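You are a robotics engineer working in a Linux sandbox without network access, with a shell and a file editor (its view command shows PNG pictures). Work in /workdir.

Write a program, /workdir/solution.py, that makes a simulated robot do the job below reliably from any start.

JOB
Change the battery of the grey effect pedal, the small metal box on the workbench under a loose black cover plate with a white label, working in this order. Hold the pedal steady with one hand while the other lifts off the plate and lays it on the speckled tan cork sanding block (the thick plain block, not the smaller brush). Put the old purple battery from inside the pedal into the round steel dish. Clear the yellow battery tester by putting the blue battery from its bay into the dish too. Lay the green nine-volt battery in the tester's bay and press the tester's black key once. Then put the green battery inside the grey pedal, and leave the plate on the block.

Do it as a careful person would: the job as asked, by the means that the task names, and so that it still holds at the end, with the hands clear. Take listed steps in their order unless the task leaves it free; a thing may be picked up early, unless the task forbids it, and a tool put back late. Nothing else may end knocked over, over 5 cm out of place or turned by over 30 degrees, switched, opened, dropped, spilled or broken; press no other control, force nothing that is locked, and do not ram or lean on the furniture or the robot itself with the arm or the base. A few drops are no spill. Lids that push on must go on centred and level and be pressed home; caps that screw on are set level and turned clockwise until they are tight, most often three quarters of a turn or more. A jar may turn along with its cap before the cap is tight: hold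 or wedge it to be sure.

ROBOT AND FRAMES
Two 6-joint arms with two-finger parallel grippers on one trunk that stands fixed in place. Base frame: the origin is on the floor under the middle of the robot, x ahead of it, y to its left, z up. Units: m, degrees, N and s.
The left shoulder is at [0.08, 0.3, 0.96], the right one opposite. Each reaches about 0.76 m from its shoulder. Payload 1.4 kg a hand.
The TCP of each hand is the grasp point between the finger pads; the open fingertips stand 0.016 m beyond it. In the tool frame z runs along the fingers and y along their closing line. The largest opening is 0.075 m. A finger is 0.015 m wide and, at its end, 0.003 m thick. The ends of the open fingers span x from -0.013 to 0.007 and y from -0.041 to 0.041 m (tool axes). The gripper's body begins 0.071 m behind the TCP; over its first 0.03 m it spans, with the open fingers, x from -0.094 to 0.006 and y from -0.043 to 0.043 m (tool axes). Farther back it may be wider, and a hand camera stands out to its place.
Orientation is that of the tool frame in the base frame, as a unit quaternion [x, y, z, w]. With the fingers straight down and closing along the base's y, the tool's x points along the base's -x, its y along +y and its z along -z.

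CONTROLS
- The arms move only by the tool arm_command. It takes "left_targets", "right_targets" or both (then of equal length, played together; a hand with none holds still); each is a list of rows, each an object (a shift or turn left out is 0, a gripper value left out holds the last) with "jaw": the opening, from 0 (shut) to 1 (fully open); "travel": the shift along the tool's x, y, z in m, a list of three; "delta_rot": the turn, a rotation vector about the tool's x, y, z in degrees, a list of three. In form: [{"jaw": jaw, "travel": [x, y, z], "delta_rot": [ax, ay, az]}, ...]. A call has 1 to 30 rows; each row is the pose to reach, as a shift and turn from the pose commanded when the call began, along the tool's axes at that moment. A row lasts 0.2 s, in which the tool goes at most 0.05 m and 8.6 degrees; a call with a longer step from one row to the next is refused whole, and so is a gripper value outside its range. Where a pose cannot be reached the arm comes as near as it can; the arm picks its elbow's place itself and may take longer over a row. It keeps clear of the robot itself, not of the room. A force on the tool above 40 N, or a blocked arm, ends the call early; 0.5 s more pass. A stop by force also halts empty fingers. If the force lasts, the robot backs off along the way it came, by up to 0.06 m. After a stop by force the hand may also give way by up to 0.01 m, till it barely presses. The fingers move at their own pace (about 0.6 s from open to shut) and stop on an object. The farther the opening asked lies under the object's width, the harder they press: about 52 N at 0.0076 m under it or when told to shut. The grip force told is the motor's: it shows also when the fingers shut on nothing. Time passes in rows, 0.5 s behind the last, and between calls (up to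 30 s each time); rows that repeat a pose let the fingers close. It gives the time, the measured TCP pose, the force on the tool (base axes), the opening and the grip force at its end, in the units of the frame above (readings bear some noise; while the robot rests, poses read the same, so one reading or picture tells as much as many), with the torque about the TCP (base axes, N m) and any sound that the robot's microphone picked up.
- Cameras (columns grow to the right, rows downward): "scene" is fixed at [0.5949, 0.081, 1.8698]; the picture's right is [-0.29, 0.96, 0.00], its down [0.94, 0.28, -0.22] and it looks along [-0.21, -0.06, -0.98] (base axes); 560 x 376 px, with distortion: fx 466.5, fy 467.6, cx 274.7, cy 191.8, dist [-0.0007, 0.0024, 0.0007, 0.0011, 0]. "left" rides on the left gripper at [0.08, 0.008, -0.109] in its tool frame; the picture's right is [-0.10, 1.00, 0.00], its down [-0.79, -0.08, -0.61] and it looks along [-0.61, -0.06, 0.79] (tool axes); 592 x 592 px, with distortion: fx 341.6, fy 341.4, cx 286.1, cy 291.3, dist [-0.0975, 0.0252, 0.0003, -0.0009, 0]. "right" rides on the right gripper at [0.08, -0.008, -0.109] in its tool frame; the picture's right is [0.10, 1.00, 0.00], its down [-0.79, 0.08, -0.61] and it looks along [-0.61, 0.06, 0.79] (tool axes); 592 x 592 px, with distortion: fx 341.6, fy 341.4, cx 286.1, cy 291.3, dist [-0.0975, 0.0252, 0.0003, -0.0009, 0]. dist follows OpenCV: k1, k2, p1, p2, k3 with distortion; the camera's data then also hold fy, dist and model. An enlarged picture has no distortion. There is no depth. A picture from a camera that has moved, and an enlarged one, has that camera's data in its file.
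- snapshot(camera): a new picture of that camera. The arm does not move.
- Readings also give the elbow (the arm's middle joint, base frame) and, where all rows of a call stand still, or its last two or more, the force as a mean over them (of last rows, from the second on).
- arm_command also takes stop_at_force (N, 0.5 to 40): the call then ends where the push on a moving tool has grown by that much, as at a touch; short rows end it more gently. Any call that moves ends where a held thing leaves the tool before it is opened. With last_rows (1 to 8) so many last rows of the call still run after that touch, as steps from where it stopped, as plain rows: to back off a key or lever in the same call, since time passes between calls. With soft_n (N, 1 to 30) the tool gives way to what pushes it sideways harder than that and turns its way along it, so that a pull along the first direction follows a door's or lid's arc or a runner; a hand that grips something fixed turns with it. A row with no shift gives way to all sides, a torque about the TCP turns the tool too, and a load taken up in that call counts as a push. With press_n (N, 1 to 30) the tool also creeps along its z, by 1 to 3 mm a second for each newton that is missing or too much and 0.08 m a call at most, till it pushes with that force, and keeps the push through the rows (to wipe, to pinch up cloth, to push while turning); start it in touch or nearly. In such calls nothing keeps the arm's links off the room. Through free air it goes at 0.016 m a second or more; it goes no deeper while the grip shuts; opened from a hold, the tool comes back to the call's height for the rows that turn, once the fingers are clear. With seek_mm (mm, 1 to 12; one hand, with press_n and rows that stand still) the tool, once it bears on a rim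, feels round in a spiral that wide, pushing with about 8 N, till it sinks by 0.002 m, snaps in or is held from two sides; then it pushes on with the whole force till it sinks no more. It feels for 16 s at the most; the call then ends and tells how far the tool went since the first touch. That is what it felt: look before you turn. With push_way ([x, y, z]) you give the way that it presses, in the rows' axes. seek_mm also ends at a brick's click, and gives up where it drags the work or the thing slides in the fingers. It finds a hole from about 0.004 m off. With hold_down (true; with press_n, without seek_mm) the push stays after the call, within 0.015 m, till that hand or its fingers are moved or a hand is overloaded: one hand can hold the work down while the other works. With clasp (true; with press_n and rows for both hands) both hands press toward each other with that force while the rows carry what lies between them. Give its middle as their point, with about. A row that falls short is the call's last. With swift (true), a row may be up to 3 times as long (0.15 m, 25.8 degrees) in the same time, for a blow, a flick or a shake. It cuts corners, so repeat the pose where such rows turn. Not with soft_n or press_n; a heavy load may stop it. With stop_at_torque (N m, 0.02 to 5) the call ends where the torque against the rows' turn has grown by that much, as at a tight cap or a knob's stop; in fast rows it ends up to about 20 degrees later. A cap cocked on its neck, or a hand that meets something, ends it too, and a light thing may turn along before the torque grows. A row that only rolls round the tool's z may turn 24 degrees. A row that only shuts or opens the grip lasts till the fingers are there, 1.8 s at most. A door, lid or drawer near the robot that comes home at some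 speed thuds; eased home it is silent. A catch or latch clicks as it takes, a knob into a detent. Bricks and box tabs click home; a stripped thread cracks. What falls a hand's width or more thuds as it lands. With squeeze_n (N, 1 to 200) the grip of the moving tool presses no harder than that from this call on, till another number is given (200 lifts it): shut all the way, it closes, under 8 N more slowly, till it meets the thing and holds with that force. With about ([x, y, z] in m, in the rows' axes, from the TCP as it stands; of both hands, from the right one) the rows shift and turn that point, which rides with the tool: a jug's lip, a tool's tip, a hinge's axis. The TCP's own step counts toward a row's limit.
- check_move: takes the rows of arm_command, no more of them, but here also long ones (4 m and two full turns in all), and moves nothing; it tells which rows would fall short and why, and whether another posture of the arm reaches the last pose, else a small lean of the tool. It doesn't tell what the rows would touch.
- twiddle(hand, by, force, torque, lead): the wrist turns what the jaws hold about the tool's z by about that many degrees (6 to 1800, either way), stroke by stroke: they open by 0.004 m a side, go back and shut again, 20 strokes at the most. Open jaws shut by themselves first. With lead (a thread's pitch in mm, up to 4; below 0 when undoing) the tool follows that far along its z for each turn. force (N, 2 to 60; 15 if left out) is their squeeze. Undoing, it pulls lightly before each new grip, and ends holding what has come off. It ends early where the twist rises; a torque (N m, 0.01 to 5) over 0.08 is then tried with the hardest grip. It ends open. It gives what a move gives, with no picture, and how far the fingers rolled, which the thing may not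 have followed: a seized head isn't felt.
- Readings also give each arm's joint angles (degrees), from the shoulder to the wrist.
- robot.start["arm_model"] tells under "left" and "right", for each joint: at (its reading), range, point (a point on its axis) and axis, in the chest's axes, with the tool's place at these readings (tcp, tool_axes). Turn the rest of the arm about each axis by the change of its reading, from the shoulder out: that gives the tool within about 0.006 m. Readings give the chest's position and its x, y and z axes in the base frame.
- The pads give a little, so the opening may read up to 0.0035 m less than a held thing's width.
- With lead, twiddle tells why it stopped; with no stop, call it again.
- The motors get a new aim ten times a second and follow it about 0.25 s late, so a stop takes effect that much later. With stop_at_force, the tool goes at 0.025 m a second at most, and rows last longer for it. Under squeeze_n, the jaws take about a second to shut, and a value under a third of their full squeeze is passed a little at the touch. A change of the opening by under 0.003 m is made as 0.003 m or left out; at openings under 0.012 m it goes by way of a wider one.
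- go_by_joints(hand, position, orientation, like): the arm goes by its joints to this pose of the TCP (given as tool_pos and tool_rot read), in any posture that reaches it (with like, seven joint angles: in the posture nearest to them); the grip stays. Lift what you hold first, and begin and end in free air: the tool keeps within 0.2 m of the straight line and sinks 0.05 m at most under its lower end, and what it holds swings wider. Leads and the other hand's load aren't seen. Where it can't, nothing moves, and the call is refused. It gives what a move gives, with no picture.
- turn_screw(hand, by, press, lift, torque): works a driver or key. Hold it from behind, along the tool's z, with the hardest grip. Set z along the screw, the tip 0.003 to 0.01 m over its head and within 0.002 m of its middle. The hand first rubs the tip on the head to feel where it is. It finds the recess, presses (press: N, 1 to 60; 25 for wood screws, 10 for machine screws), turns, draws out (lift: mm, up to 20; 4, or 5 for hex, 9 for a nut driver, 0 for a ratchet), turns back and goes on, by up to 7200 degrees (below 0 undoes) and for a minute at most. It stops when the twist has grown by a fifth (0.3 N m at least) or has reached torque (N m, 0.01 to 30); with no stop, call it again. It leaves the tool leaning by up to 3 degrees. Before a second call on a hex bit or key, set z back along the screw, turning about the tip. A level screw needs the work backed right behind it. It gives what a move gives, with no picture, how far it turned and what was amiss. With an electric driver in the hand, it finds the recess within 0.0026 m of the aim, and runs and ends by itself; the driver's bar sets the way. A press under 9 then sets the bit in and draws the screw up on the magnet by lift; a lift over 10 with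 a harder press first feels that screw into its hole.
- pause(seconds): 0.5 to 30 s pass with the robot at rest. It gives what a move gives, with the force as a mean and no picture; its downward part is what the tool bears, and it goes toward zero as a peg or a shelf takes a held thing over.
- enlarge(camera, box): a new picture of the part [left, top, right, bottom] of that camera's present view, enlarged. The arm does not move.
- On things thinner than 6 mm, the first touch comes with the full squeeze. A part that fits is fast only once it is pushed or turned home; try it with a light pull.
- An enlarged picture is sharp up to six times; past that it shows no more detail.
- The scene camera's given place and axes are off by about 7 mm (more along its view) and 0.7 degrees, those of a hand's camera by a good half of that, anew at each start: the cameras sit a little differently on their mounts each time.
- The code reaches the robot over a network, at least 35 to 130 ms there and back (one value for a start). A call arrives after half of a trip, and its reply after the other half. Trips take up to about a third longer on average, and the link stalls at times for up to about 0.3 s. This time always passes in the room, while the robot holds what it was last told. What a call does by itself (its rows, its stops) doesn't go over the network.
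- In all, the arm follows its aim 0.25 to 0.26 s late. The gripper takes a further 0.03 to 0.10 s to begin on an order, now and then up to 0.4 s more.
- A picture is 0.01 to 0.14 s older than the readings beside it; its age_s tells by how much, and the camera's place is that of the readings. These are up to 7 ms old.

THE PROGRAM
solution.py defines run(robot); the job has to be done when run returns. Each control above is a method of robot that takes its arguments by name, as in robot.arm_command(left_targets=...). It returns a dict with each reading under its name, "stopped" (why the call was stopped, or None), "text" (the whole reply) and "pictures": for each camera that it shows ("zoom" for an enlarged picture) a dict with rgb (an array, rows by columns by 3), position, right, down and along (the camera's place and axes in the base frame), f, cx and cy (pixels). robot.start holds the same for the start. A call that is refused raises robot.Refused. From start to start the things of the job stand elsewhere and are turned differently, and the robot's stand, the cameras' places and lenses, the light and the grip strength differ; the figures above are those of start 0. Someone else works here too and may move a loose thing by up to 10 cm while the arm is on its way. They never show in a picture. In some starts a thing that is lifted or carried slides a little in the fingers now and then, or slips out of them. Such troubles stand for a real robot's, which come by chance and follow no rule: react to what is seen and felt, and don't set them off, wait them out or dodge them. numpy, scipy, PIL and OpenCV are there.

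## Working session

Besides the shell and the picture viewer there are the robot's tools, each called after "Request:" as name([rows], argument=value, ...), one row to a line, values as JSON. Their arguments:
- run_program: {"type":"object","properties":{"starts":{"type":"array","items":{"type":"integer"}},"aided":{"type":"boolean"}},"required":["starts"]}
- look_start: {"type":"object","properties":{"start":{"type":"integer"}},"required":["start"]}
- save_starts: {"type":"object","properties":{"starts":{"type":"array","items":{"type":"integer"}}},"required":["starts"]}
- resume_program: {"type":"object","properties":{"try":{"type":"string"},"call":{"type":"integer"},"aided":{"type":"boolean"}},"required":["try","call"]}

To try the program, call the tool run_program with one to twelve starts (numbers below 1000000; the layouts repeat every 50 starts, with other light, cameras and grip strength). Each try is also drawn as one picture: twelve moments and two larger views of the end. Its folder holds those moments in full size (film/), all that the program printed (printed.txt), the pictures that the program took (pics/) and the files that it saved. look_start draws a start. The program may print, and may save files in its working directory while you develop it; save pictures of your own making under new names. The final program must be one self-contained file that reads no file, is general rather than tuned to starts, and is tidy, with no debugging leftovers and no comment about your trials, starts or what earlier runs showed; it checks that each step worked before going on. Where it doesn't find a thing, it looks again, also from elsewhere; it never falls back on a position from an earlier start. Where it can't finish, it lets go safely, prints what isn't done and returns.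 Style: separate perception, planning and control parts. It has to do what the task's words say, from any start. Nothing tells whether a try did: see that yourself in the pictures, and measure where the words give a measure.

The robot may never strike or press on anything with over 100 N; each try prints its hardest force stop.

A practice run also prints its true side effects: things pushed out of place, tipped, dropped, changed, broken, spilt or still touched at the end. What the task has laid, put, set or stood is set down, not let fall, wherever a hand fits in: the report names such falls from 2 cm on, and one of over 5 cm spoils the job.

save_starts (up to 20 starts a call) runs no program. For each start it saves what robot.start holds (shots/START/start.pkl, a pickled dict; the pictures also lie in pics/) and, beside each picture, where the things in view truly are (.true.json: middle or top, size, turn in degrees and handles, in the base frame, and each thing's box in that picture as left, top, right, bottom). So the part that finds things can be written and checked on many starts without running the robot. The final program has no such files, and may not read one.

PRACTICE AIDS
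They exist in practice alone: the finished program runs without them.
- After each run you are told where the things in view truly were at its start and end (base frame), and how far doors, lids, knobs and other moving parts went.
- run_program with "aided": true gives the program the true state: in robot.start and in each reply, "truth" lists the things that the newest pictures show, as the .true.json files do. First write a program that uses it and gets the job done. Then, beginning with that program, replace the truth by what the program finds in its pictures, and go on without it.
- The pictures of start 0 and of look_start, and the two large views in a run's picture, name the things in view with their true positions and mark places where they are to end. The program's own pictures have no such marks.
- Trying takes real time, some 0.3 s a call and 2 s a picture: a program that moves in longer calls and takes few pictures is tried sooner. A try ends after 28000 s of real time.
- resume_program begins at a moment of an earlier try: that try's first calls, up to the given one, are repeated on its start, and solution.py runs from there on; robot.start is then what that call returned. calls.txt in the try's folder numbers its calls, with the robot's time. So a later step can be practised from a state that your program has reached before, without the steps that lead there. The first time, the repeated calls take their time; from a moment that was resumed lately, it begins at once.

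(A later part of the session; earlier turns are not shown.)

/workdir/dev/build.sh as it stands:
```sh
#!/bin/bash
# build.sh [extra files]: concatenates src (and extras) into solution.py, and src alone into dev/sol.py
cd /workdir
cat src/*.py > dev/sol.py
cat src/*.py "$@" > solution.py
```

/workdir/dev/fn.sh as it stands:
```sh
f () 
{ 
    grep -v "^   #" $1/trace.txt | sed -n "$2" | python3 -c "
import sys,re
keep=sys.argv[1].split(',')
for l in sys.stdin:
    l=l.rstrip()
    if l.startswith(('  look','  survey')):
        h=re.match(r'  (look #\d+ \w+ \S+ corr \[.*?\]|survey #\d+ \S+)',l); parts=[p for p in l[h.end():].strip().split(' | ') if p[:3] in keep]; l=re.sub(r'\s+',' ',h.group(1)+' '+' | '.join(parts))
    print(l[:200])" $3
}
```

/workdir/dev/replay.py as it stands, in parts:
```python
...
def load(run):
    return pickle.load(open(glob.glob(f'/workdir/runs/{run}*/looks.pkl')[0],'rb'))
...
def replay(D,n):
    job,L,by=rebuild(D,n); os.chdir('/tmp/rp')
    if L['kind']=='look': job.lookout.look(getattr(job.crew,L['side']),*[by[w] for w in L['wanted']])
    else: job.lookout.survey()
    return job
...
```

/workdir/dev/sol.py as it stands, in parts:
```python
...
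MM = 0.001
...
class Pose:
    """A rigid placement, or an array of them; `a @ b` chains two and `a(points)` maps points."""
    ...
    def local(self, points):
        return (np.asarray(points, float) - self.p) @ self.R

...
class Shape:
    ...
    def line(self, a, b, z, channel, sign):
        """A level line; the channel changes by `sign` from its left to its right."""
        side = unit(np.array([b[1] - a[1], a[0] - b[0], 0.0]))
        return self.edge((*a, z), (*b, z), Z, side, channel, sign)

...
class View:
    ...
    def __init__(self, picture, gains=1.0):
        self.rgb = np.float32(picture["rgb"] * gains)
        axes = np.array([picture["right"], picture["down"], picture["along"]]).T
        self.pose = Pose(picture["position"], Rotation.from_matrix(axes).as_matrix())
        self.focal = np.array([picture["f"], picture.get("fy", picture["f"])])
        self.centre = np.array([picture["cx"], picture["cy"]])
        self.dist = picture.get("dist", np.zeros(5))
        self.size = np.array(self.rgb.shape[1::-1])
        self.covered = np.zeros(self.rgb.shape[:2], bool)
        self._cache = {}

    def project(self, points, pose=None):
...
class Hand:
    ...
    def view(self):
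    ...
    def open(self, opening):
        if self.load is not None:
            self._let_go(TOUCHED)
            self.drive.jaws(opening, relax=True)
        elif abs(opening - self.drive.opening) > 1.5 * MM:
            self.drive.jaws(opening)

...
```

Request:
run_program(starts=[22,28,4,39], aided=true)

```text
start 22: the program ran to its end; ended at 318 s after 187 calls; force stops 0; side effects: grey pedal was pushed out of place; picture: runs/027_start22/film.png
truly, at the start (base frame, m): grey effect pedal middle [0.47, -0.07, 0.904], turned 0.0 degrees; pedal base plate middle [0.445, -0.064, 0.929], turned 0.0 degrees; sanding block middle [0.41, 0.17, 0.895], turned -61.0 degrees; old nine-volt battery middle [0.498, -0.071, 0.904], turned -90.0 degrees; steel parts dish middle [0.55, 0.1, 0.901], turned -90.0 degrees; blue nine-volt battery middle [0.502, -0.225, 0.902], turned -90.0 degrees; green nine-volt battery middle [0.384, -0.19, 0.888], turned 116.0 degrees; tester bay top [0.502, -0.223, 0.894], turned -90.0 degrees; battery test key middle [0.502, -0.285, 0.909], slid to -0.0 (shut 0.0, open 0.002); battery tester middle [0.52, -0.25, 0.893], turned -90.0 degrees; grey pedal jack middle [0.446, -0.109, 0.902], turned to 0.0 degrees (shut 0.0, open 8.0); scorched soldering board middle [0.715, 0.265, 0.883], turned -90.0 degrees; desoldering wick middle [0.691, 0.114, 0.884], turned -20.0 degrees; spare guitar neck middle [0.678, -0.509, 0.89], turned -90.0 degrees; red plectrum middle [0.664, 0.045, 0.881], turned -60.0 degrees
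truly, at the end (base frame, m): grey effect pedal middle [0.516, -0.024, 0.904], turned -47.0 degrees; pedal base plate middle [0.492, -0.008, 0.929], turned -40.0 degrees; sanding block middle [0.41, 0.17, 0.895], turned -61.0 degrees; old nine-volt battery middle [0.531, -0.046, 0.904], turned -135.0 degrees; steel parts dish middle [0.55, 0.1, 0.901], turned -90.0 degrees; blue nine-volt battery middle [0.502, -0.225, 0.902], turned -90.0 degrees; tester bay top [0.502, -0.223, 0.894], turned -90.0 degrees; battery test key middle [0.502, -0.285, 0.909], slid to -0.0 (shut 0.0, open 0.002); grey pedal jack middle [0.471, -0.033, 0.902], turned to 0.0 degrees (shut 0.0, open 8.0); battery tester middle [0.52, -0.25, 0.893], turned -90.0 degrees; blue plectrum middle [0.66, 0.009, 0.881], turned 10.0 degrees; red plectrum middle [0.664, 0.045, 0.881], turned -60.0 degrees; wire offcut middle [0.732, -0.01, 0.882], turned -50.0 degrees; desoldering wick middle [0.691, 0.114, 0.884], turned -20.0 degrees; guitar lead plug middle [0.765, 0.106, 0.887], turned 1.0 degrees; red hookup wire middle [0.675, 0.238, 0.908], turned -90.0 degrees
truly, parts that move: battery test key slides from 0 (shut) to 2 (open) mm: -0 at the start, -0 to -0 on the way, -0 at the end; grey pedal jack turns from 0 (shut) to 8 (open) degrees: 0 at the start, 0 to 0 on the way, 0 at the end
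dt 3 dz 2 short 1.1 sq 7 pitch 50: w 15.4/15.4 g 7 moved [0. 0.] 0
dt -3 dz 2 short 1.3 sq 7 pitch 50: w 11.6/11.6 g 18 moved [0. 0.] 0
dt -3 dz 2 short 1.2 sq 12 pitch 55: w 12.7/12.7 g 12 moved [-1. -1.] 1
dt 0 dz 0 short 2.1 sq 7 pitch 50: w 12.4/12.4 g 5 moved [4. 5.] -4
dt 3 dz 2 short -1.2 sq 7 pitch 55: w 15.4/15.4 g 5 moved [3. 4.] -3
dt -3 dz 2 short -0.1 sq 7 pitch 55: w 12.4/12.4 g 9 moved [0. 0.] 0
dt 0 dz 3 short 0.3 sq 7 pitch 55: w 13.5/13.5 g 10 moved [0. 1.] -1
dt 3 dz 2 short 1.5 sq 12 pitch 55: w 3.0/2.7 g 11 moved [31. 30.] -35
dt 0 dz 3 short 2.5 sq 7 pitch 50: w 8.6/8.6 g 7 moved [9. 6.] -6
dt 0 dz 0 short 1.6 sq 7 pitch 55: w 14.6/14.6 g 6 moved [0. 0.] 0
dt 0 dz 3 short 0.2 sq 12 pitch 55: w 12.7/12.7 g 9 moved [1. 1.] 1
dt 0 dz 0 short 2.0 sq 12 pitch 55: w 14.3/14.3 g 12 moved [0. 0.] 0
real time 304

start 28: the program ran to its end; ended at 287 s after 198 calls; force stops 0; side effects: grey pedal was pushed out of place; picture: runs/027_start28/film.png
truly, at the start (base frame, m): grey effect pedal middle [0.47, -0.02, 0.904], turned 0.0 degrees; pedal base plate middle [0.445, -0.014, 0.929], turned 0.0 degrees; sanding block middle [0.366, 0.211, 0.895], turned 96.0 degrees; old nine-volt battery middle [0.498, -0.021, 0.904], turned -90.0 degrees; steel parts dish middle [0.523, 0.142, 0.901], turned -23.0 degrees; blue nine-volt battery middle [0.502, -0.175, 0.902], turned -90.0 degrees; green nine-volt battery middle [0.386, -0.188, 0.888], turned -89.0 degrees; tester bay top [0.502, -0.173, 0.894], turned -90.0 degrees; battery test key middle [0.502, -0.235, 0.909], slid to -0.0 (shut 0.0, open 0.002); battery tester middle [0.52, -0.2, 0.893], turned -90.0 degrees; volume pot middle [0.675, 0.32, 0.903], turned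 -90.0 degrees; pot holding block middle [0.675, 0.305, 0.895], turned -90.0 degrees; top bench drawer middle [0.535, -0.62, 0.76], slid to 0.0 (shut 0.0, open 0.36); spare guitar neck middle [0.678, -0.459, 0.89], turned -90.0 degrees; case latch wing middle [0.605, 0.656, 0.912], turned to 0.0 degrees (shut 0.0, open 180.0); scorched soldering board middle [0.715, 0.315, 0.883], turned -90.0 degrees
truly, at the end (base frame, m): grey effect pedal middle [0.502, 0.024, 0.904], turned -35.0 degrees; pedal base plate middle [0.472, 0.033, 0.929], turned -29.0 degrees; sanding block middle [0.366, 0.211, 0.895], turned 96.0 degrees; old nine-volt battery middle [0.523, 0.009, 0.904], turned -126.0 degrees; steel parts dish middle [0.525, 0.145, 0.901], turned -22.0 degrees; blue nine-volt battery middle [0.502, -0.175, 0.902], turned -90.0 degrees; green nine-volt battery middle [0.386, -0.188, 0.888], turned -89.0 degrees; tester bay top [0.502, -0.173, 0.894], turned -90.0 degrees; battery test key middle [0.502, -0.235, 0.909], slid to -0.0 (shut 0.0, open 0.002); grey pedal jack middle [0.46, 0.006, 0.902], turned to 0.0 degrees (shut 0.0, open 8.0); battery tester middle [0.52, -0.2, 0.893], turned -90.0 degrees; blue plectrum middle [0.66, 0.059, 0.881], turned 10.0 degrees; red plectrum middle [0.664, 0.095, 0.881], turned -60.0 degrees; wire offcut middle [0.732, 0.04, 0.882], turned -50.0 degrees; desoldering wick middle [0.691, 0.164, 0.884], turned -20.0 degrees; guitar lead plug middle [0.765, 0.156, 0.887], turned 1.0 degrees
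truly, parts that move: battery test key slides from 0 (shut) to 2 (open) mm: -0 at the start, -0 to -0 on the way, -0 at the end; top bench drawer slides from 0 (shut) to 360 (open) mm: 0 at the start, 0 to 0 on the way, 0 at the end; case latch wing turns from 0 (shut) to 180 (open) degrees: 0 at the start, 0 to 0 on the way, 0 at the end; grey pedal jack turns from 0 (shut) to 8 (open) degrees: 0 at the start, 0 to 0 on the way, 0 at the end
dt -3 dz 2 short -0.8 sq 12 pitch 55: w 13.3/13.0 g 9 moved [-5. -6.] 7
dt 0 dz 3 short 0.9 sq 7 pitch 55: w 12.2/12.2 g 6 moved [0. 1.] -1
dt 0 dz 3 short -0.3 sq 12 pitch 55: w 11.6/11.6 g 14 moved [2. 5.] -3
dt 3 dz 2 short -1.2 sq 7 pitch 50: w 12.2/12.2 g 7 moved [ 4. 10.] -7
dt 0 dz 0 short -0.0 sq 12 pitch 55: w 15.7/15.7 g 16 moved [1. 0.] 0
dt 3 dz 2 short 1.4 sq 12 pitch 55: w 3.2/3.2 g 7 moved [27. 32.] -34
dt -3 dz 2 short 1.7 sq 7 pitch 55: w 12.5/12.5 g 6 moved [0. 0.] 0
dt 0 dz 0 short -1.8 sq 7 pitch 50: w 15.1/15.1 g 7 moved [-1.  0.] 1
dt 0 dz 3 short 1.3 sq 7 pitch 50: w 7.8/7.8 g 35 moved [2. 2.] 0
dt 3 dz 2 short 2.5 sq 7 pitch 55: w 0.0/0.0 g 46 moved [2. 0.] 1
dt 0 dz 0 short 0.4 sq 7 pitch 55: w 15.7/15.7 g 11 moved [ 0. -1.] 0
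dt -3 dz 2 short 1.3 sq 7 pitch 50: w 10.1/10.1 g 20 moved [0. 1.] 1
real time 265

start 4: the program ran to its end; ended at 278 s after 200 calls; force stops 0; side effects: none; picture: runs/027_start4/film.png
truly, at the start (base frame, m): grey effect pedal middle [0.52, -0.07, 0.904], turned 0.0 degrees; pedal base plate middle [0.495, -0.064, 0.929], turned 0.0 degrees; sanding block middle [0.44, 0.068, 0.895], turned -122.0 degrees; old nine-volt battery middle [0.548, -0.071, 0.904], turned -90.0 degrees; steel parts dish middle [0.591, 0.1, 0.901], turned -83.0 degrees; blue nine-volt battery middle [0.552, -0.225, 0.902], turned -90.0 degrees; green nine-volt battery middle [0.485, -0.183, 0.888], turned 0.0 degrees; tester bay top [0.552, -0.223, 0.894], turned -90.0 degrees; battery test key middle [0.552, -0.285, 0.909], slid to -0.0 (shut 0.0, open 0.002); grey pedal jack middle [0.496, -0.109, 0.902], turned to 0.0 degrees (shut 0.0, open 8.0); battery tester middle [0.57, -0.25, 0.893], turned -90.0 degrees
truly, at the end (base frame, m): grey effect pedal middle [0.542, -0.039, 0.904], turned -22.0 degrees; pedal base plate middle [0.514, -0.032, 0.929], turned -17.0 degrees; sanding block middle [0.44, 0.068, 0.895], turned -122.0 degrees; old nine-volt battery middle [0.566, -0.051, 0.904], turned -110.0 degrees; steel parts dish middle [0.591, 0.1, 0.901], turned -83.0 degrees; blue nine-volt battery middle [0.552, -0.225, 0.902], turned -90.0 degrees; green nine-volt battery middle [0.485, -0.183, 0.888], turned 0.0 degrees; tester bay top [0.552, -0.223, 0.894], turned -90.0 degrees; battery test key middle [0.552, -0.285, 0.909], slid to -0.0 (shut 0.0, open 0.002); grey pedal jack middle [0.505, -0.066, 0.902], turned to 0.0 degrees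 (shut 0.0, open 8.0); battery tester middle [0.57, -0.25, 0.893], turned -90.0 degrees; blue plectrum middle [0.71, 0.009, 0.881], turned 10.0 degrees; red plectrum middle [0.714, 0.045, 0.881], turned -60.0 degrees; wire offcut middle [0.782, -0.01, 0.882], turned -50.0 degrees; desoldering wick middle [0.741, 0.114, 0.884], turned -20.0 degrees; guitar lead plug middle [0.815, 0.106, 0.887], turned 1.0 degrees
truly, parts that move: battery test key slides from 0 (shut) to 2 (open) mm: -0 at the start, -0 to -0 on the way, -0 at the end; grey pedal jack turns from 0 (shut) to 8 (open) degrees: 0 at the start, 0 to 0 on the way, 0 at the end
dt 0 dz 3 short -1.3 sq 12 pitch 55: w 13.4/13.4 g 11 moved [0. 0.] 0
dt 0 dz 3 short 1.7 sq 7 pitch 50: w 9.8/9.8 g 10 moved [5. 9.] -7
dt 3 dz 2 short 1.2 sq 7 pitch 55: w 12.8/12.6 g 9 moved [4. 7.] -5
dt 3 dz 2 short 1.5 sq 7 pitch 50: w 0.0/0.0 g 0 moved [8. 6.] -5
dt -3 dz 2 short 2.4 sq 7 pitch 55: w 11.8/11.8 g 6 moved [0. 0.] 0
dt 0 dz 0 short 0.8 sq 12 pitch 55: w 13.9/13.9 g 14 moved [0. 1.] 0
dt 0 dz 0 short 0.8 sq 7 pitch 50: w 13.9/13.9 g 11 moved [1. 1.] -1
dt 3 dz 2 short 0.3 sq 12 pitch 55: w 13.8/13.8 g 10 moved [5. 5.] -5
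dt 0 dz 0 short 1.0 sq 7 pitch 55: w 14.9/14.9 g 6 moved [0. 1.] 0
dt 0 dz 3 short -0.8 sq 7 pitch 55: w 13.5/13.5 g 6 moved [-1.  0.] 0
dt -3 dz 2 short -1.1 sq 12 pitch 55: w 13.6/13.6 g 10 moved [0. 0.] 1
dt -3 dz 2 short 2.5 sq 7 pitch 50: w 9.8/9.8 g 6 moved [0. 1.] 0
real time 265

start 39: the program ran to its end; ended at 350 s after 210 calls; force stops 0; side effects: grey pedal was pushed out of place; picture: runs/027_start39/film.png
truly, at the start (base frame, m): grey effect pedal middle [0.52, -0.07, 0.904], turned 0.0 degrees; pedal base plate middle [0.495, -0.064, 0.929], turned 0.0 degrees; sanding block middle [0.44, 0.051, 0.895], turned 75.0 degrees; old nine-volt battery middle [0.548, -0.071, 0.904], turned -90.0 degrees; steel parts dish middle [0.6, 0.1, 0.901], turned -90.0 degrees; blue nine-volt battery middle [0.552, -0.225, 0.902], turned -90.0 degrees; green nine-volt battery middle [0.475, -0.144, 0.888], turned 179.0 degrees; tester bay top [0.552, -0.223, 0.894], turned -90.0 degrees; battery test key middle [0.552, -0.285, 0.909], slid to -0.0 (shut 0.0, open 0.002); battery tester middle [0.57, -0.25, 0.893], turned -90.0 degrees; grey pedal jack middle [0.496, -0.109, 0.902], turned to 0.0 degrees (shut 0.0, open 8.0); volume pot middle [0.725, 0.27, 0.903], turned -90.0 degrees; pot holding block middle [0.725, 0.255, 0.895], turned -90.0 degrees; red hookup wire middle [0.725, 0.238, 0.908], turned -90.0 degrees
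truly, at the end (base frame, m): grey effect pedal middle [0.576, -0.025, 0.904], turned -41.0 degrees; pedal base plate middle [0.551, -0.007, 0.929], turned -39.0 degrees; sanding block middle [0.44, 0.051, 0.895], turned 75.0 degrees; old nine-volt battery middle [0.597, -0.044, 0.904], turned -132.0 degrees; steel parts dish middle [0.6, 0.1, 0.901], turned -90.0 degrees; blue nine-volt battery middle [0.552, -0.225, 0.902], turned -90.0 degrees; green nine-volt battery middle [0.475, -0.144, 0.888], turned 179.0 degrees; tester bay top [0.552, -0.223, 0.894], turned -90.0 degrees; battery test key middle [0.552, -0.285, 0.909], slid to -0.0 (shut 0.0, open 0.002); grey pedal jack middle [0.533, -0.038, 0.902], turned to 0.0 degrees (shut 0.0, open 8.0); blue plectrum middle [0.71, 0.009, 0.881], turned 10.0 degrees; battery tester middle [0.57, -0.25, 0.893], turned -90.0 degrees; red plectrum middle [0.714, 0.045, 0.881], turned -60.0 degrees; wire offcut middle [0.782, -0.01, 0.882], turned -50.0 degrees; desoldering wick middle [0.741, 0.114, 0.884], turned -20.0 degrees; guitar lead plug middle [0.815, 0.106, 0.887], turned 1.0 degrees
truly, parts that move: battery test key slides from 0 (shut) to 2 (open) mm: -0 at the start, -0 to -0 on the way, -0 at the end; grey pedal jack turns from 0 (shut) to 8 (open) degrees: 0 at the start, 0 to 0 on the way, 0 at the end
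dt -3 dz 2 short 0.5 sq 7 pitch 50: w 13.5/13.5 g 6 moved [0. 0.] 0
dt 3 dz 2 short 2.5 sq 12 pitch 55: w 0.0/0.0 g 18 moved [10.  7.] -6
dt -3 dz 2 short 0.5 sq 7 pitch 55: w 13.9/13.9 g 8 moved [0. 0.] 0
dt 3 dz 2 short 1.3 sq 7 pitch 55: w 2.6/3.0 g 8 moved [34. 32.] -37
dt 3 dz 2 short 1.1 sq 7 pitch 50: w 0.3/0.3 g 0 moved [5. 1.] -2
dt 0 dz 0 short -0.6 sq 12 pitch 55: w 14.2/14.2 g 12 moved [0. 0.] 0
dt 0 dz 0 short 2.3 sq 7 pitch 50: w 11.9/11.9 g 5 moved [0. 0.] 0
dt 0 dz 3 short 0.0 sq 7 pitch 50: w 9.6/9.6 g 10 moved [4. 2.] -2
dt -3 dz 2 short 0.1 sq 12 pitch 55: w 7.9/7.9 g 28 moved [0. 1.] 1
dt 0 dz 0 short 1.9 sq 7 pitch 55: w 10.2/10.2 g 24 moved [0. 0.] 1
dt 0 dz 3 short 1.6 sq 12 pitch 55: w 0.0/0.0 g 14 moved [3. 1.] 3
dt 0 dz 3 short -0.0 sq 7 pitch 55: w 10.9/10.9 g 6 moved [0. 1.] 1
real time 347
```

```bash
cd /workdir/runs; grep -n -A18 -m1 'approach.*pedal' 025_start12/trace.txt | cut -c1-200; echo; . ../dev/fn.sh; grep -n "approach.*tester\|PRINT" 025_start39/trace.txt 025_start35/trace.txt 025_start12/trace.txt 025_start33/trace.txt| cut -c1-160
```

```text
23: approach right pedal cost 1.57 at [532.6   0.8 933.5] yaw 90 pitch 55 roll 0 open 18
24-   #20 t=70 right rows=16  [539.5   5.3 961.4] w=18.2 g=0 F= [-1.6  0.1  0. ]
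25-  look #21 right 1.1s/m26 corr [-2.2 -2.5  0.  -0.4 -1.  -0. ] pla 0.77/191 e[ 3.3 -8.5  0.5]-1 | ped 0.82/133 e[ 2.6 -5.   0. ]0 | blo? 0.44/45 e[ 2.2 -8.1 -0. ]0 | dis 0.63/161 e[ 2.2 -8.5 -0. ]
26-   #22 t=73 right rows=3  [540.4   9.6 938.8] w=18.2 g=0 F= [7.8 2.6 2.3]
27-  look #23 right 0.5s/m19 corr [ 0.5 -0.3 -1.1  0.  -0.  -0. ] pla? 0.35/16 e[ 3.3 -8.5  0.5]-1 | ped 0.83/114 e[ 2.3 -4.9  0. ]0
28-  steer miss [1.9 0.4 2.6 0.3] angle 0.4
29-   #24 t=74 right rows=2  [537.8   9.5 936.9] w=18.2 g=0 F= [3.6 0.7 2. ]
30-  look #25 right 0.2s/m19 corr [-0.8 -0.7 -0.7  0.1  0.1 -0. ] ped 0.72/102 e[ 2.9 -4.4  0. ]0
31-  steer miss [-2.1  1.8  5.3  0.2] angle 1.1
32-   #26 t=76 right rows=2  [540.1  11.2 943.9] w=18.2 g=0 F= [-1.6 -1.1 -0.9]
33-  look #27 right 0.5s/m18 corr [-0.7 -0.5  0.1 -0.1  0.1 -0. ] pla 0.79/53 e[ 4.2 -9.3  0.5]-1 | ped 0.74/112 e[ 2.6 -3.2  0. ]0
34-  steer miss [-0.4  2.  -1.9  0.1] angle 0.2
35-   #28 t=78 right rows=6  [540.3  13.5 935.2] w=18.2 g=0 F= [-10.4  -4.9  -2. ]
36-   #29 t=80 right rows=5  [542.  14. 930.] w=18.2 g=0 F= [-5.8 -3.  -0.8]
37-  lowered; off by [1.7 0.9 6.3] () {'slack': 0.0025}
38-PRINT Trying again: the fingers do not get round the pedal's wall.
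39-   #30 t=81 right rows=3  [545.4  15.7 947.2] w=18.2 g=0 F= [7.  1.8 1.3]
40-MOVE plate
41-INSPECT plate

025_start39/trace.txt:40:PRINT Trying again: the plate is not where it was.
025_start39/trace.txt:228:PRINT Trying again: the blue battery is not where it was.
025_start39/trace.txt:296: approach right tester cost 2.17 at [ 545.9 -212.3  922.9] yaw 90 pitch 25 roll -6 open 30
025_start39/trace.txt:312: approach right tester cost 0.28 at [ 519.7 -266.4  928.1] yaw 0 pitch 15 roll -0 open 0
025_start39/trace.txt:367:PRINT The battery is changed.
025_start35/trace.txt:167:PRINT Trying again: the blue battery is not where it was.
025_start35/trace.txt:230: approach right tester cost 1.26 at [ 546.6 -184.5  923.6] yaw -90 pitch -14 roll 7 open 30
025_start35/trace.txt:255: approach right tester cost 0.44 at [ 546.6 -243.9  928.3] yaw 0 pitch 20 roll 0 open 0
025_start35/trace.txt:336:PRINT The battery is changed.
025_start12/trace.txt:38:PRINT Trying again: the fingers do not get round the pedal's wall.
025_start12/trace.txt:175:PRINT Trying again: the blue battery is not where it was.
025_start12/trace.txt:279: approach right tester cost 1.10 at [ 502.6 -135.6  923.8] yaw 89 pitch 20 roll -7 open 30
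025_start12/trace.txt:295: approach right tester cost 0.36 at [ 503.5 -191.4  928.1] yaw 15 pitch 15 roll 0 open 0
025_start12/trace.txt:349:PRINT The battery is changed.
025_start33/trace.txt:221:PRINT Trying again: the green battery is not where it was.
025_start33/trace.txt:255: approach right tester cost 3.71 at [ 550.9 -135.2  925.6] yaw -1 pitch 21 roll 1 open 52
025_start33/trace.txt:271: approach right tester cost 0.51 at [ 552.8 -198.3  928.3] yaw 15 pitch 20 roll 0 open 0
025_start33/trace.txt:336:PRINT The battery is changed.
```

```bash
cd /workdir/runs; python3 -c "
import cv2,numpy as np
a=cv2.imread('025_start12/v023_right.jpg'); b=cv2.imread('025_start39/v024_right.jpg')
cv2.imwrite('/workdir/view/a.png',np.vstack([cv2.resize(a[130:420,330:888],None,fx=2.4,fy=2.4,interpolation=cv2.INTER_CUBIC),cv2.resize(b[130:420,330:888],None,fx=2.4,fy=2.4,interpolation=cv2.INTER_CUBIC)]))"; cat ../src/30_vision.py | sed -n 95,338p
```

```text
    def __init__(self, name, shape, pose=None, spine=None):
        self.name, self.shape, self.pose, self.spine = name, shape, pose, spine
        self.doubt, self.trust, self.held, self.fell = ROUGH, 0.0, False, False

    @property
    def measured(self):
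        return self.pose is not None and self.doubt[0, 0] < (2 * MM) ** 2

    @property
    def top(self):
        return self.pose(self.shape.balls[:, :3])[:, 2].max()

    def at(self, pose):
        return Thing(self.name, self.shape, pose)


def in_sight(view, camera, points, owner, others):
    """Which of the points on a thing are in the picture, hidden neither by it nor by others."""
    keep = view.shows(view.project(points, camera)) & (camera.local(points)[:, 2] > 0.03)
    ends = points + unit(camera.p - points) * 2.5 * MM
    for thing in (owner, *others):
        if keep.any():
            keep[keep] = ~thing.shape.blocks(thing.pose.local(camera.p), thing.pose.local(ends[keep]),
                                             -1.2 * MM if thing is owner else 0.5 * MM)
    return keep


class Edges:
    """The edge samples of a thing that a camera should see."""

    def __init__(self, view, camera, thing, others=()):
        rows, pose = thing.shape.rows, thing.pose
        if thing.shape.side_rows is not None and unit(camera.p - pose.p)[2] < 0.56:
            rows = thing.shape.side_rows
        points = pose(rows[:, 0:3])
        tangent, face, side = (rows[:, k:k + 3] @ pose.R.T for k in (3, 6, 9))
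        sight = unit(camera.p - points)
        facing, siding = (face * sight).sum(1), (side * sight).sum(1)
        rounded = rows[:, 12] >= 0
        outward = unit(np.cross(tangent, sight))
        outward *= np.sign((outward * (face + side)).sum(1))[:, None]
        points += outward * np.maximum(rows[:, 12:13], 0)
        side = np.where(rounded[:, None], outward, side)
        keep = np.where(rounded, facing * siding < 0, facing > 0.12)
        self.possible = max(1, keep.sum())
        keep[keep] = in_sight(view, camera, points[keep], thing, others)
        self.points, self.pixels = points[keep], view.project(points[keep], camera)
        self.along = unit(view.project(self.points + tangent[keep] * 1e-4, camera) - self.pixels)
        across = view.project(self.points + side[keep] * 1e-4, camera) - self.pixels
        self.normal = self.along[:, ::-1] * [1, -1]
        self.normal *= (np.sign((self.normal * across).sum(1)) * rows[keep, 14])[:, None]
        self.channels = rows[keep, 13].astype(int)

    def __len__(self):
        return len(self.points)

    def match(self, view, reach):
        """Offset along each normal to the likeliest edge in the picture, and its strength."""
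        steps = np.arange(-math.ceil(reach) - 2.0, math.ceil(reach) + 2.5, 0.5)
        line = self.pixels[:, None] + steps[:, None] * self.normal[:, None]
        profile = np.zeros(line.shape[:2])
        for index in np.unique(self.channels):
            mine, image = self.channels == index, view.channel(CHANNEL_NAMES[index])
            profile[mine] = np.mean([view.sample(image, line[mine] + k * self.along[mine, None])
                                     for k in (-1.5, 0.0, 1.5)], 0)
        rise = profile[:, 4:] - profile[:, :-4]
        left, mid, right, steps = rise[:, :-2], rise[:, 1:-1], rise[:, 2:], steps[3:-3]
        worth = np.sqrt(np.maximum(mid, 0)) * np.exp(-0.5 * (steps / reach) ** 2)
        best = np.argmax(worth * ((mid >= left) & (mid > right)), 1)
        a, b, c = (v[np.arange(len(best)), best] for v in (left, mid, right))
        peak = (b >= a) & (b > c)
        offset = steps[best] + 0.25 * (c - a) / np.maximum(2 * b - a - c, 1e-6) * peak
        return offset, np.clip((b - 0.04) / 0.16, 0, 1) * peak


class Fit:
    """Joint fit of a camera's pose and of things' poses to the edges in one picture.

    `subjects` pairs each thing with the covariance of its pose; `others` only hide edges.
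    """

    def __init__(self, view, camera_spread, subjects, others=(), camera=None):
        self.view, self.others = view, list(others)
        self.priors = [camera or view.pose] + [thing.pose for thing, _ in subjects]
        self.spreads = [camera_spread] + [cov for _, cov in subjects]
        self.things = [thing for thing, _ in subjects]
        self.poses = list(self.priors)
        self.matched, self.seen, self.shown, self.cost = {}, {}, {}, 0.0
        self.information = self._prior()[0]

    @property
    def camera(self):
        return self.poses[0]

    def _index(self, thing):
        return 1 + [subject.name for subject in self.things].index(thing.name)

    def pose_of(self, thing):
        return self.poses[self._index(thing)]

    def covariance(self, thing=None):
        """What doubt is left about a thing's pose, or about the camera's."""
        k = 0 if thing is None else 6 * self._index(thing)
        return np.linalg.inv(self.information)[k:k + 6, k:k + 6]

    def _placed(self):
        return [thing.at(pose) for thing, pose in zip(self.things, self.poses[1:])]

    def _beside(self, thing):
        return [other for other in self._placed() + self.others if other.name != thing.name]

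    def edges(self):
        return [Edges(self.view, self.camera, thing, self._beside(thing)) for thing in self._placed()]

    def colouring(self, thing):
        """The share of a battery's visible faces that have its colour."""
        grid = np.mgrid[-1:1:13j, -1:1:7j, -1:1:5j].reshape(3, -1).T
        normals = np.where(np.abs(grid) == 1, grid, 0)
        pose, face = self.pose_of(thing), np.abs(normals).sum(1) == 1
        points = pose(grid[face] * (thing.shape.extent - X * 1.5 * MM) - X * 1.5 * MM)
        facing = np.maximum((normals[face] @ pose.R.T * unit(self.camera.p - points)).sum(1), 0)
        facing *= in_sight(self.view, self.camera, points, thing.at(pose), self._beside(thing))
        colours = self.view.sample(self.view.rgb, self.view.project(points, self.camera)[None])
        return tint(colours, thing.shape.colour)[0] @ facing / max(facing.sum(), 1.0)

    def _slopes(self, points, k):
        """Pixel motion of points on thing k for a twist of the camera and of that thing."""
        pixels = self.view.project(points, self.camera)
        shift = np.stack([(self.view.project(points + a * 1e-5, self.camera) - pixels) / 1e-5
                          for a in np.eye(3)], -1)
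        slopes = np.zeros((len(points), 2, 6 * len(self.poses)))
        for index, sign in ((0, -1), (k + 1, 1)):
            arm = (points - self.poses[index].p)[:, None]
            slopes[..., 6 * index:6 * index + 6] = sign * np.concatenate(
                [shift, np.cross(arm, shift)], -1)
        return slopes

    def _prior(self):
        weight = np.zeros((6 * len(self.poses),) * 2)
        for k, cov in enumerate(self.spreads):
            weight[6 * k:6 * k + 6, 6 * k:6 * k + 6] = np.linalg.inv(cov)
        return weight, np.concatenate([a.twist_to(b) for a, b in zip(self.priors, self.poses)])

    def _step(self, slopes, offsets, weights):
        weight, drift = self._prior()
        self.information = slopes.T @ (slopes * weights[:, None]) + weight
        step = np.linalg.solve(self.information, slopes.T @ (offsets * weights) - weight @ drift)
        self.poses = [pose.nudged(twist) for pose, twist in zip(self.poses, step.reshape(-1, 6))]

    def refine(self, reaches=(7, 5, 4, 3, 2, 1.5, 1.5)):
        for reach in reaches:
            parts = []
            for k, edges in enumerate(self.edges()):
                if len(edges):
                    offset, strength = edges.match(self.view, reach)
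                    slopes = np.einsum("ni,nij->nj", edges.normal, self._slopes(edges.points, k))
                    parts.append((slopes, offset,
                                  strength / (1 + (2 * offset / reach) ** 2) / (0.6 + 0.4 * reach) ** 2))
            if parts:
                self._step(*map(np.concatenate, zip(*parts)))
        for thing, edges in zip(self.things, self.edges()):
            good = 0.0
            if len(edges):
                offset, strength = edges.match(self.view, 2.0)
                slack = 1.0 + 0.35 * MM * self.view.focal[0] / np.linalg.norm(
                    edges.points - self.camera.p, axis=1)
                good = (strength * np.exp(-0.5 * (offset / slack) ** 2)).sum()
            self.matched[thing.name], self.seen[thing.name] = good, len(edges)
            self.shown[thing.name] = len(edges) / edges.possible
        weight, drift = self._prior()
        self.cost = drift @ weight @ drift
        return self

    def quality(self, thing):
        """The share of the thing's visible edges that the picture bears out."""
        return self.matched[thing.name] / max(self.seen[thing.name], 12)

    def search(self, draws=24, keep=3):
        """Refine from the best of several starts, each slid over the picture to fit."""
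        random = np.random.default_rng(0)
        roots = [np.linalg.cholesky(cov) for cov in self.spreads]
        edges = self.edges()
        if not sum(map(len, edges)):
            return self.refine(())
        slopes = np.concatenate([self._slopes(e.points, k) for k, e in enumerate(edges)]).mean(0)
        wander = slopes @ np.linalg.inv(self._prior()[0]) @ slopes.T
        radius = float(np.clip(3 * math.sqrt(np.linalg.eigvalsh(wander)[-1]), 8, 150))
        extent = np.ptp(np.concatenate([e.pixels for e in edges]), axis=0).max()
        shrink = int(np.clip(extent / 45, 1, 4))
        starts = []
        for draw in range(draws):
            self.poses = [prior.nudged(root @ random.normal(size=6) * (draw > 0))
                          for prior, root in zip(self.priors, roots)]
            self._slide(edges, None)
            found = self.edges()
            score, shift = self._best_shift(found, radius, shrink)
            if score > 0:
                self._slide(found, shift)
                weight, drift = self._prior()
                starts.append((score - 0.3 * drift @ weight @ drift, draw, self.poses))
        results = []
        for poses in [self.priors] + [s[2] for s in sorted(starts, reverse=True)[:keep]]:
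            self.poses = poses
            self.refine((2 * shrink + 2, 1.5 * shrink + 1.5, 4, 3, 2))
            merit = sum(self.matched.values()) - 0.25 * sum(self.seen.values()) - 0.5 * self.cost
            results.append((merit, len(results), self.poses))
        self.poses = max(results)[2]
        return self.refine((3, 2, 1.5, 1.5))

    def _slide(self, edges, shift):
        """Move the poses so that the edges land `shift` pixels on (None: where `edges` were)."""
        slopes, offsets = [], []
        for k, e in enumerate(edges):
            if len(e):
                points = e.points if shift is not None else self.poses[k + 1](
                    self.priors[k + 1].local(e.points))
                slopes.append(self._slopes(points, k))
                offsets.append(e.pixels - self.view.project(points, self.camera)
                               + (0 if shift is None else shift))
        slopes, offsets = np.concatenate(slopes), np.concatenate(offsets)
        if shift is None:
            slopes, offsets = slopes.mean(0), offsets.mean(0)
            cov = np.linalg.inv(self._prior()[0])
            step = cov @ slopes.T @ np.linalg.solve(slopes @ cov @ slopes.T + np.eye(2), offsets)
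            self.poses = [p.nudged(t) for p, t in zip(self.poses, step.reshape(-1, 6))]
        else:
            self._step(slopes.reshape(-1, slopes.shape[-1]), offsets.ravel(),
                       np.full(offsets.size, 0.1))

    def _best_shift(self, edges, radius, shrink):
        r = math.ceil(radius / shrink)
        score = np.zeros((2 * r + 1, 2 * r + 1), np.float32)
        for e in edges:
            sectors = np.round(np.arctan2(e.normal[:, 1], e.normal[:, 0]) * 8 / np.pi).astype(int) % 16
            for (u, v), sector, channel in zip((e.pixels // shrink).astype(int), sectors, e.channels):
                patch = self.view.response(CHANNEL_NAMES[channel], sector, shrink)[
                    max(v - r, 0):v + r + 1, max(u - r, 0):u + r + 1]
                top, left = max(r - v, 0), max(r - u, 0)
                score[top:top + patch.shape[0], left:left + patch.shape[1]] += patch
        v, u = np.unravel_index(score.argmax(), score.shape)
        return float(score[v, u]), np.array([u - r, v - r], float) * shrink
```

View /workdir/view/a.png

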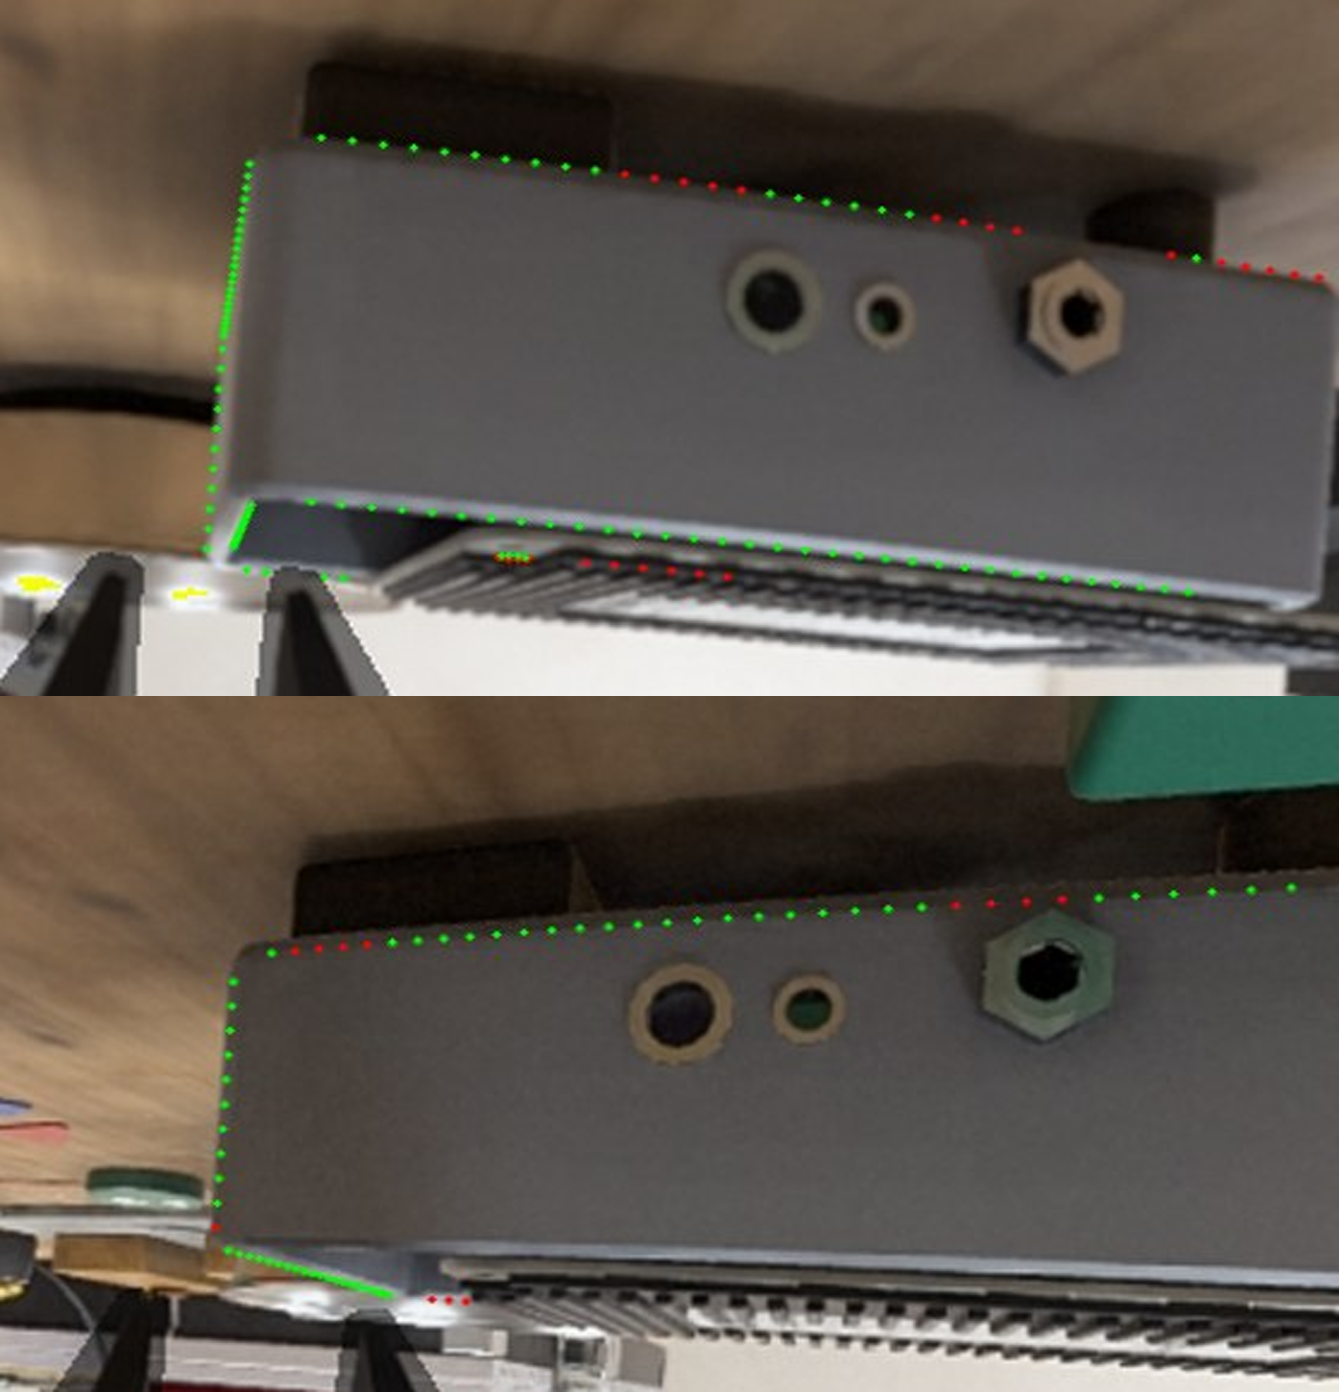

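```bash
cd /workdir; cat > dev/t46.py <<'E'
from replay import *
import replay as rp,io,contextlib
rp._out=open('/dev/null','w')
xs,zs=np.meshgrid(np.arange(70,-70,-0.125),np.arange(30,-26,-0.125)); tiles=[]
for run in sys.argv[1:]:
    D=load(run); k=0
    for l in D['looks']:
        if 'n' not in l or l['kind']!='look' or l['side']!='right': continue
        ped=dict(l['after'])['pedal']
        if ped is None: continue
        P=Pose(*ped); c=P.local(np.array(l['pic']['position']))
        if not(c[1]<-0.1 and np.linalg.norm(c)<0.24): continue
        job=replay(D,l['n']); view,cam=job.lookout.last; P=job.scene.pedal.pose
        pts=P(np.c_[xs.ravel(),np.full(xs.size,-37.),zs.ravel()]*MM); px=view.project(pts,cam).reshape(*xs.shape,2).astype(np.float32)
        im=cv2.remap(view.rgb,px[...,0],px[...,1],cv2.INTER_CUBIC); im=np.uint8(255*np.clip(im[...,::-1]/255,0,1)**0.6)
        for x in range(-60,61,10): cv2.line(im,(int((70-x)*8),0),(int((70-x)*8),30),(0,255,0),1); cv2.putText(im,str(x),(int((70-x)*8),44),0,0.5,(0,255,0))
        for z in (24,0,-11): cv2.line(im,(0,int((30-z)*8)),(1120,int((30-z)*8)),(0,255,255),1)
        cv2.putText(im,f"{run} {l['n']} {P.local(cam.p)*1e3}",(10,430),0,0.7,(255,255,255),2); tiles.append(cv2.resize(im,None,fx=0.7,fy=0.7,interpolation=cv2.INTER_AREA)); k+=1
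        if k>=3: break
tiles=tiles[:8]+[tiles[0]*0]*(len(tiles)%2)
cv2.imwrite('/workdir/view/a.png',np.vstack([np.hstack(tiles[i:i+2]) for i in range(0,min(8,len(tiles)),2)]))
E
dev/build.sh dev/dbg.py; cd dev; OMP_NUM_THREADS=1 timeout 500 python3 t46.py 025_start39 025_start12 025_start31 > /dev/null
```

```text
(no output)
```

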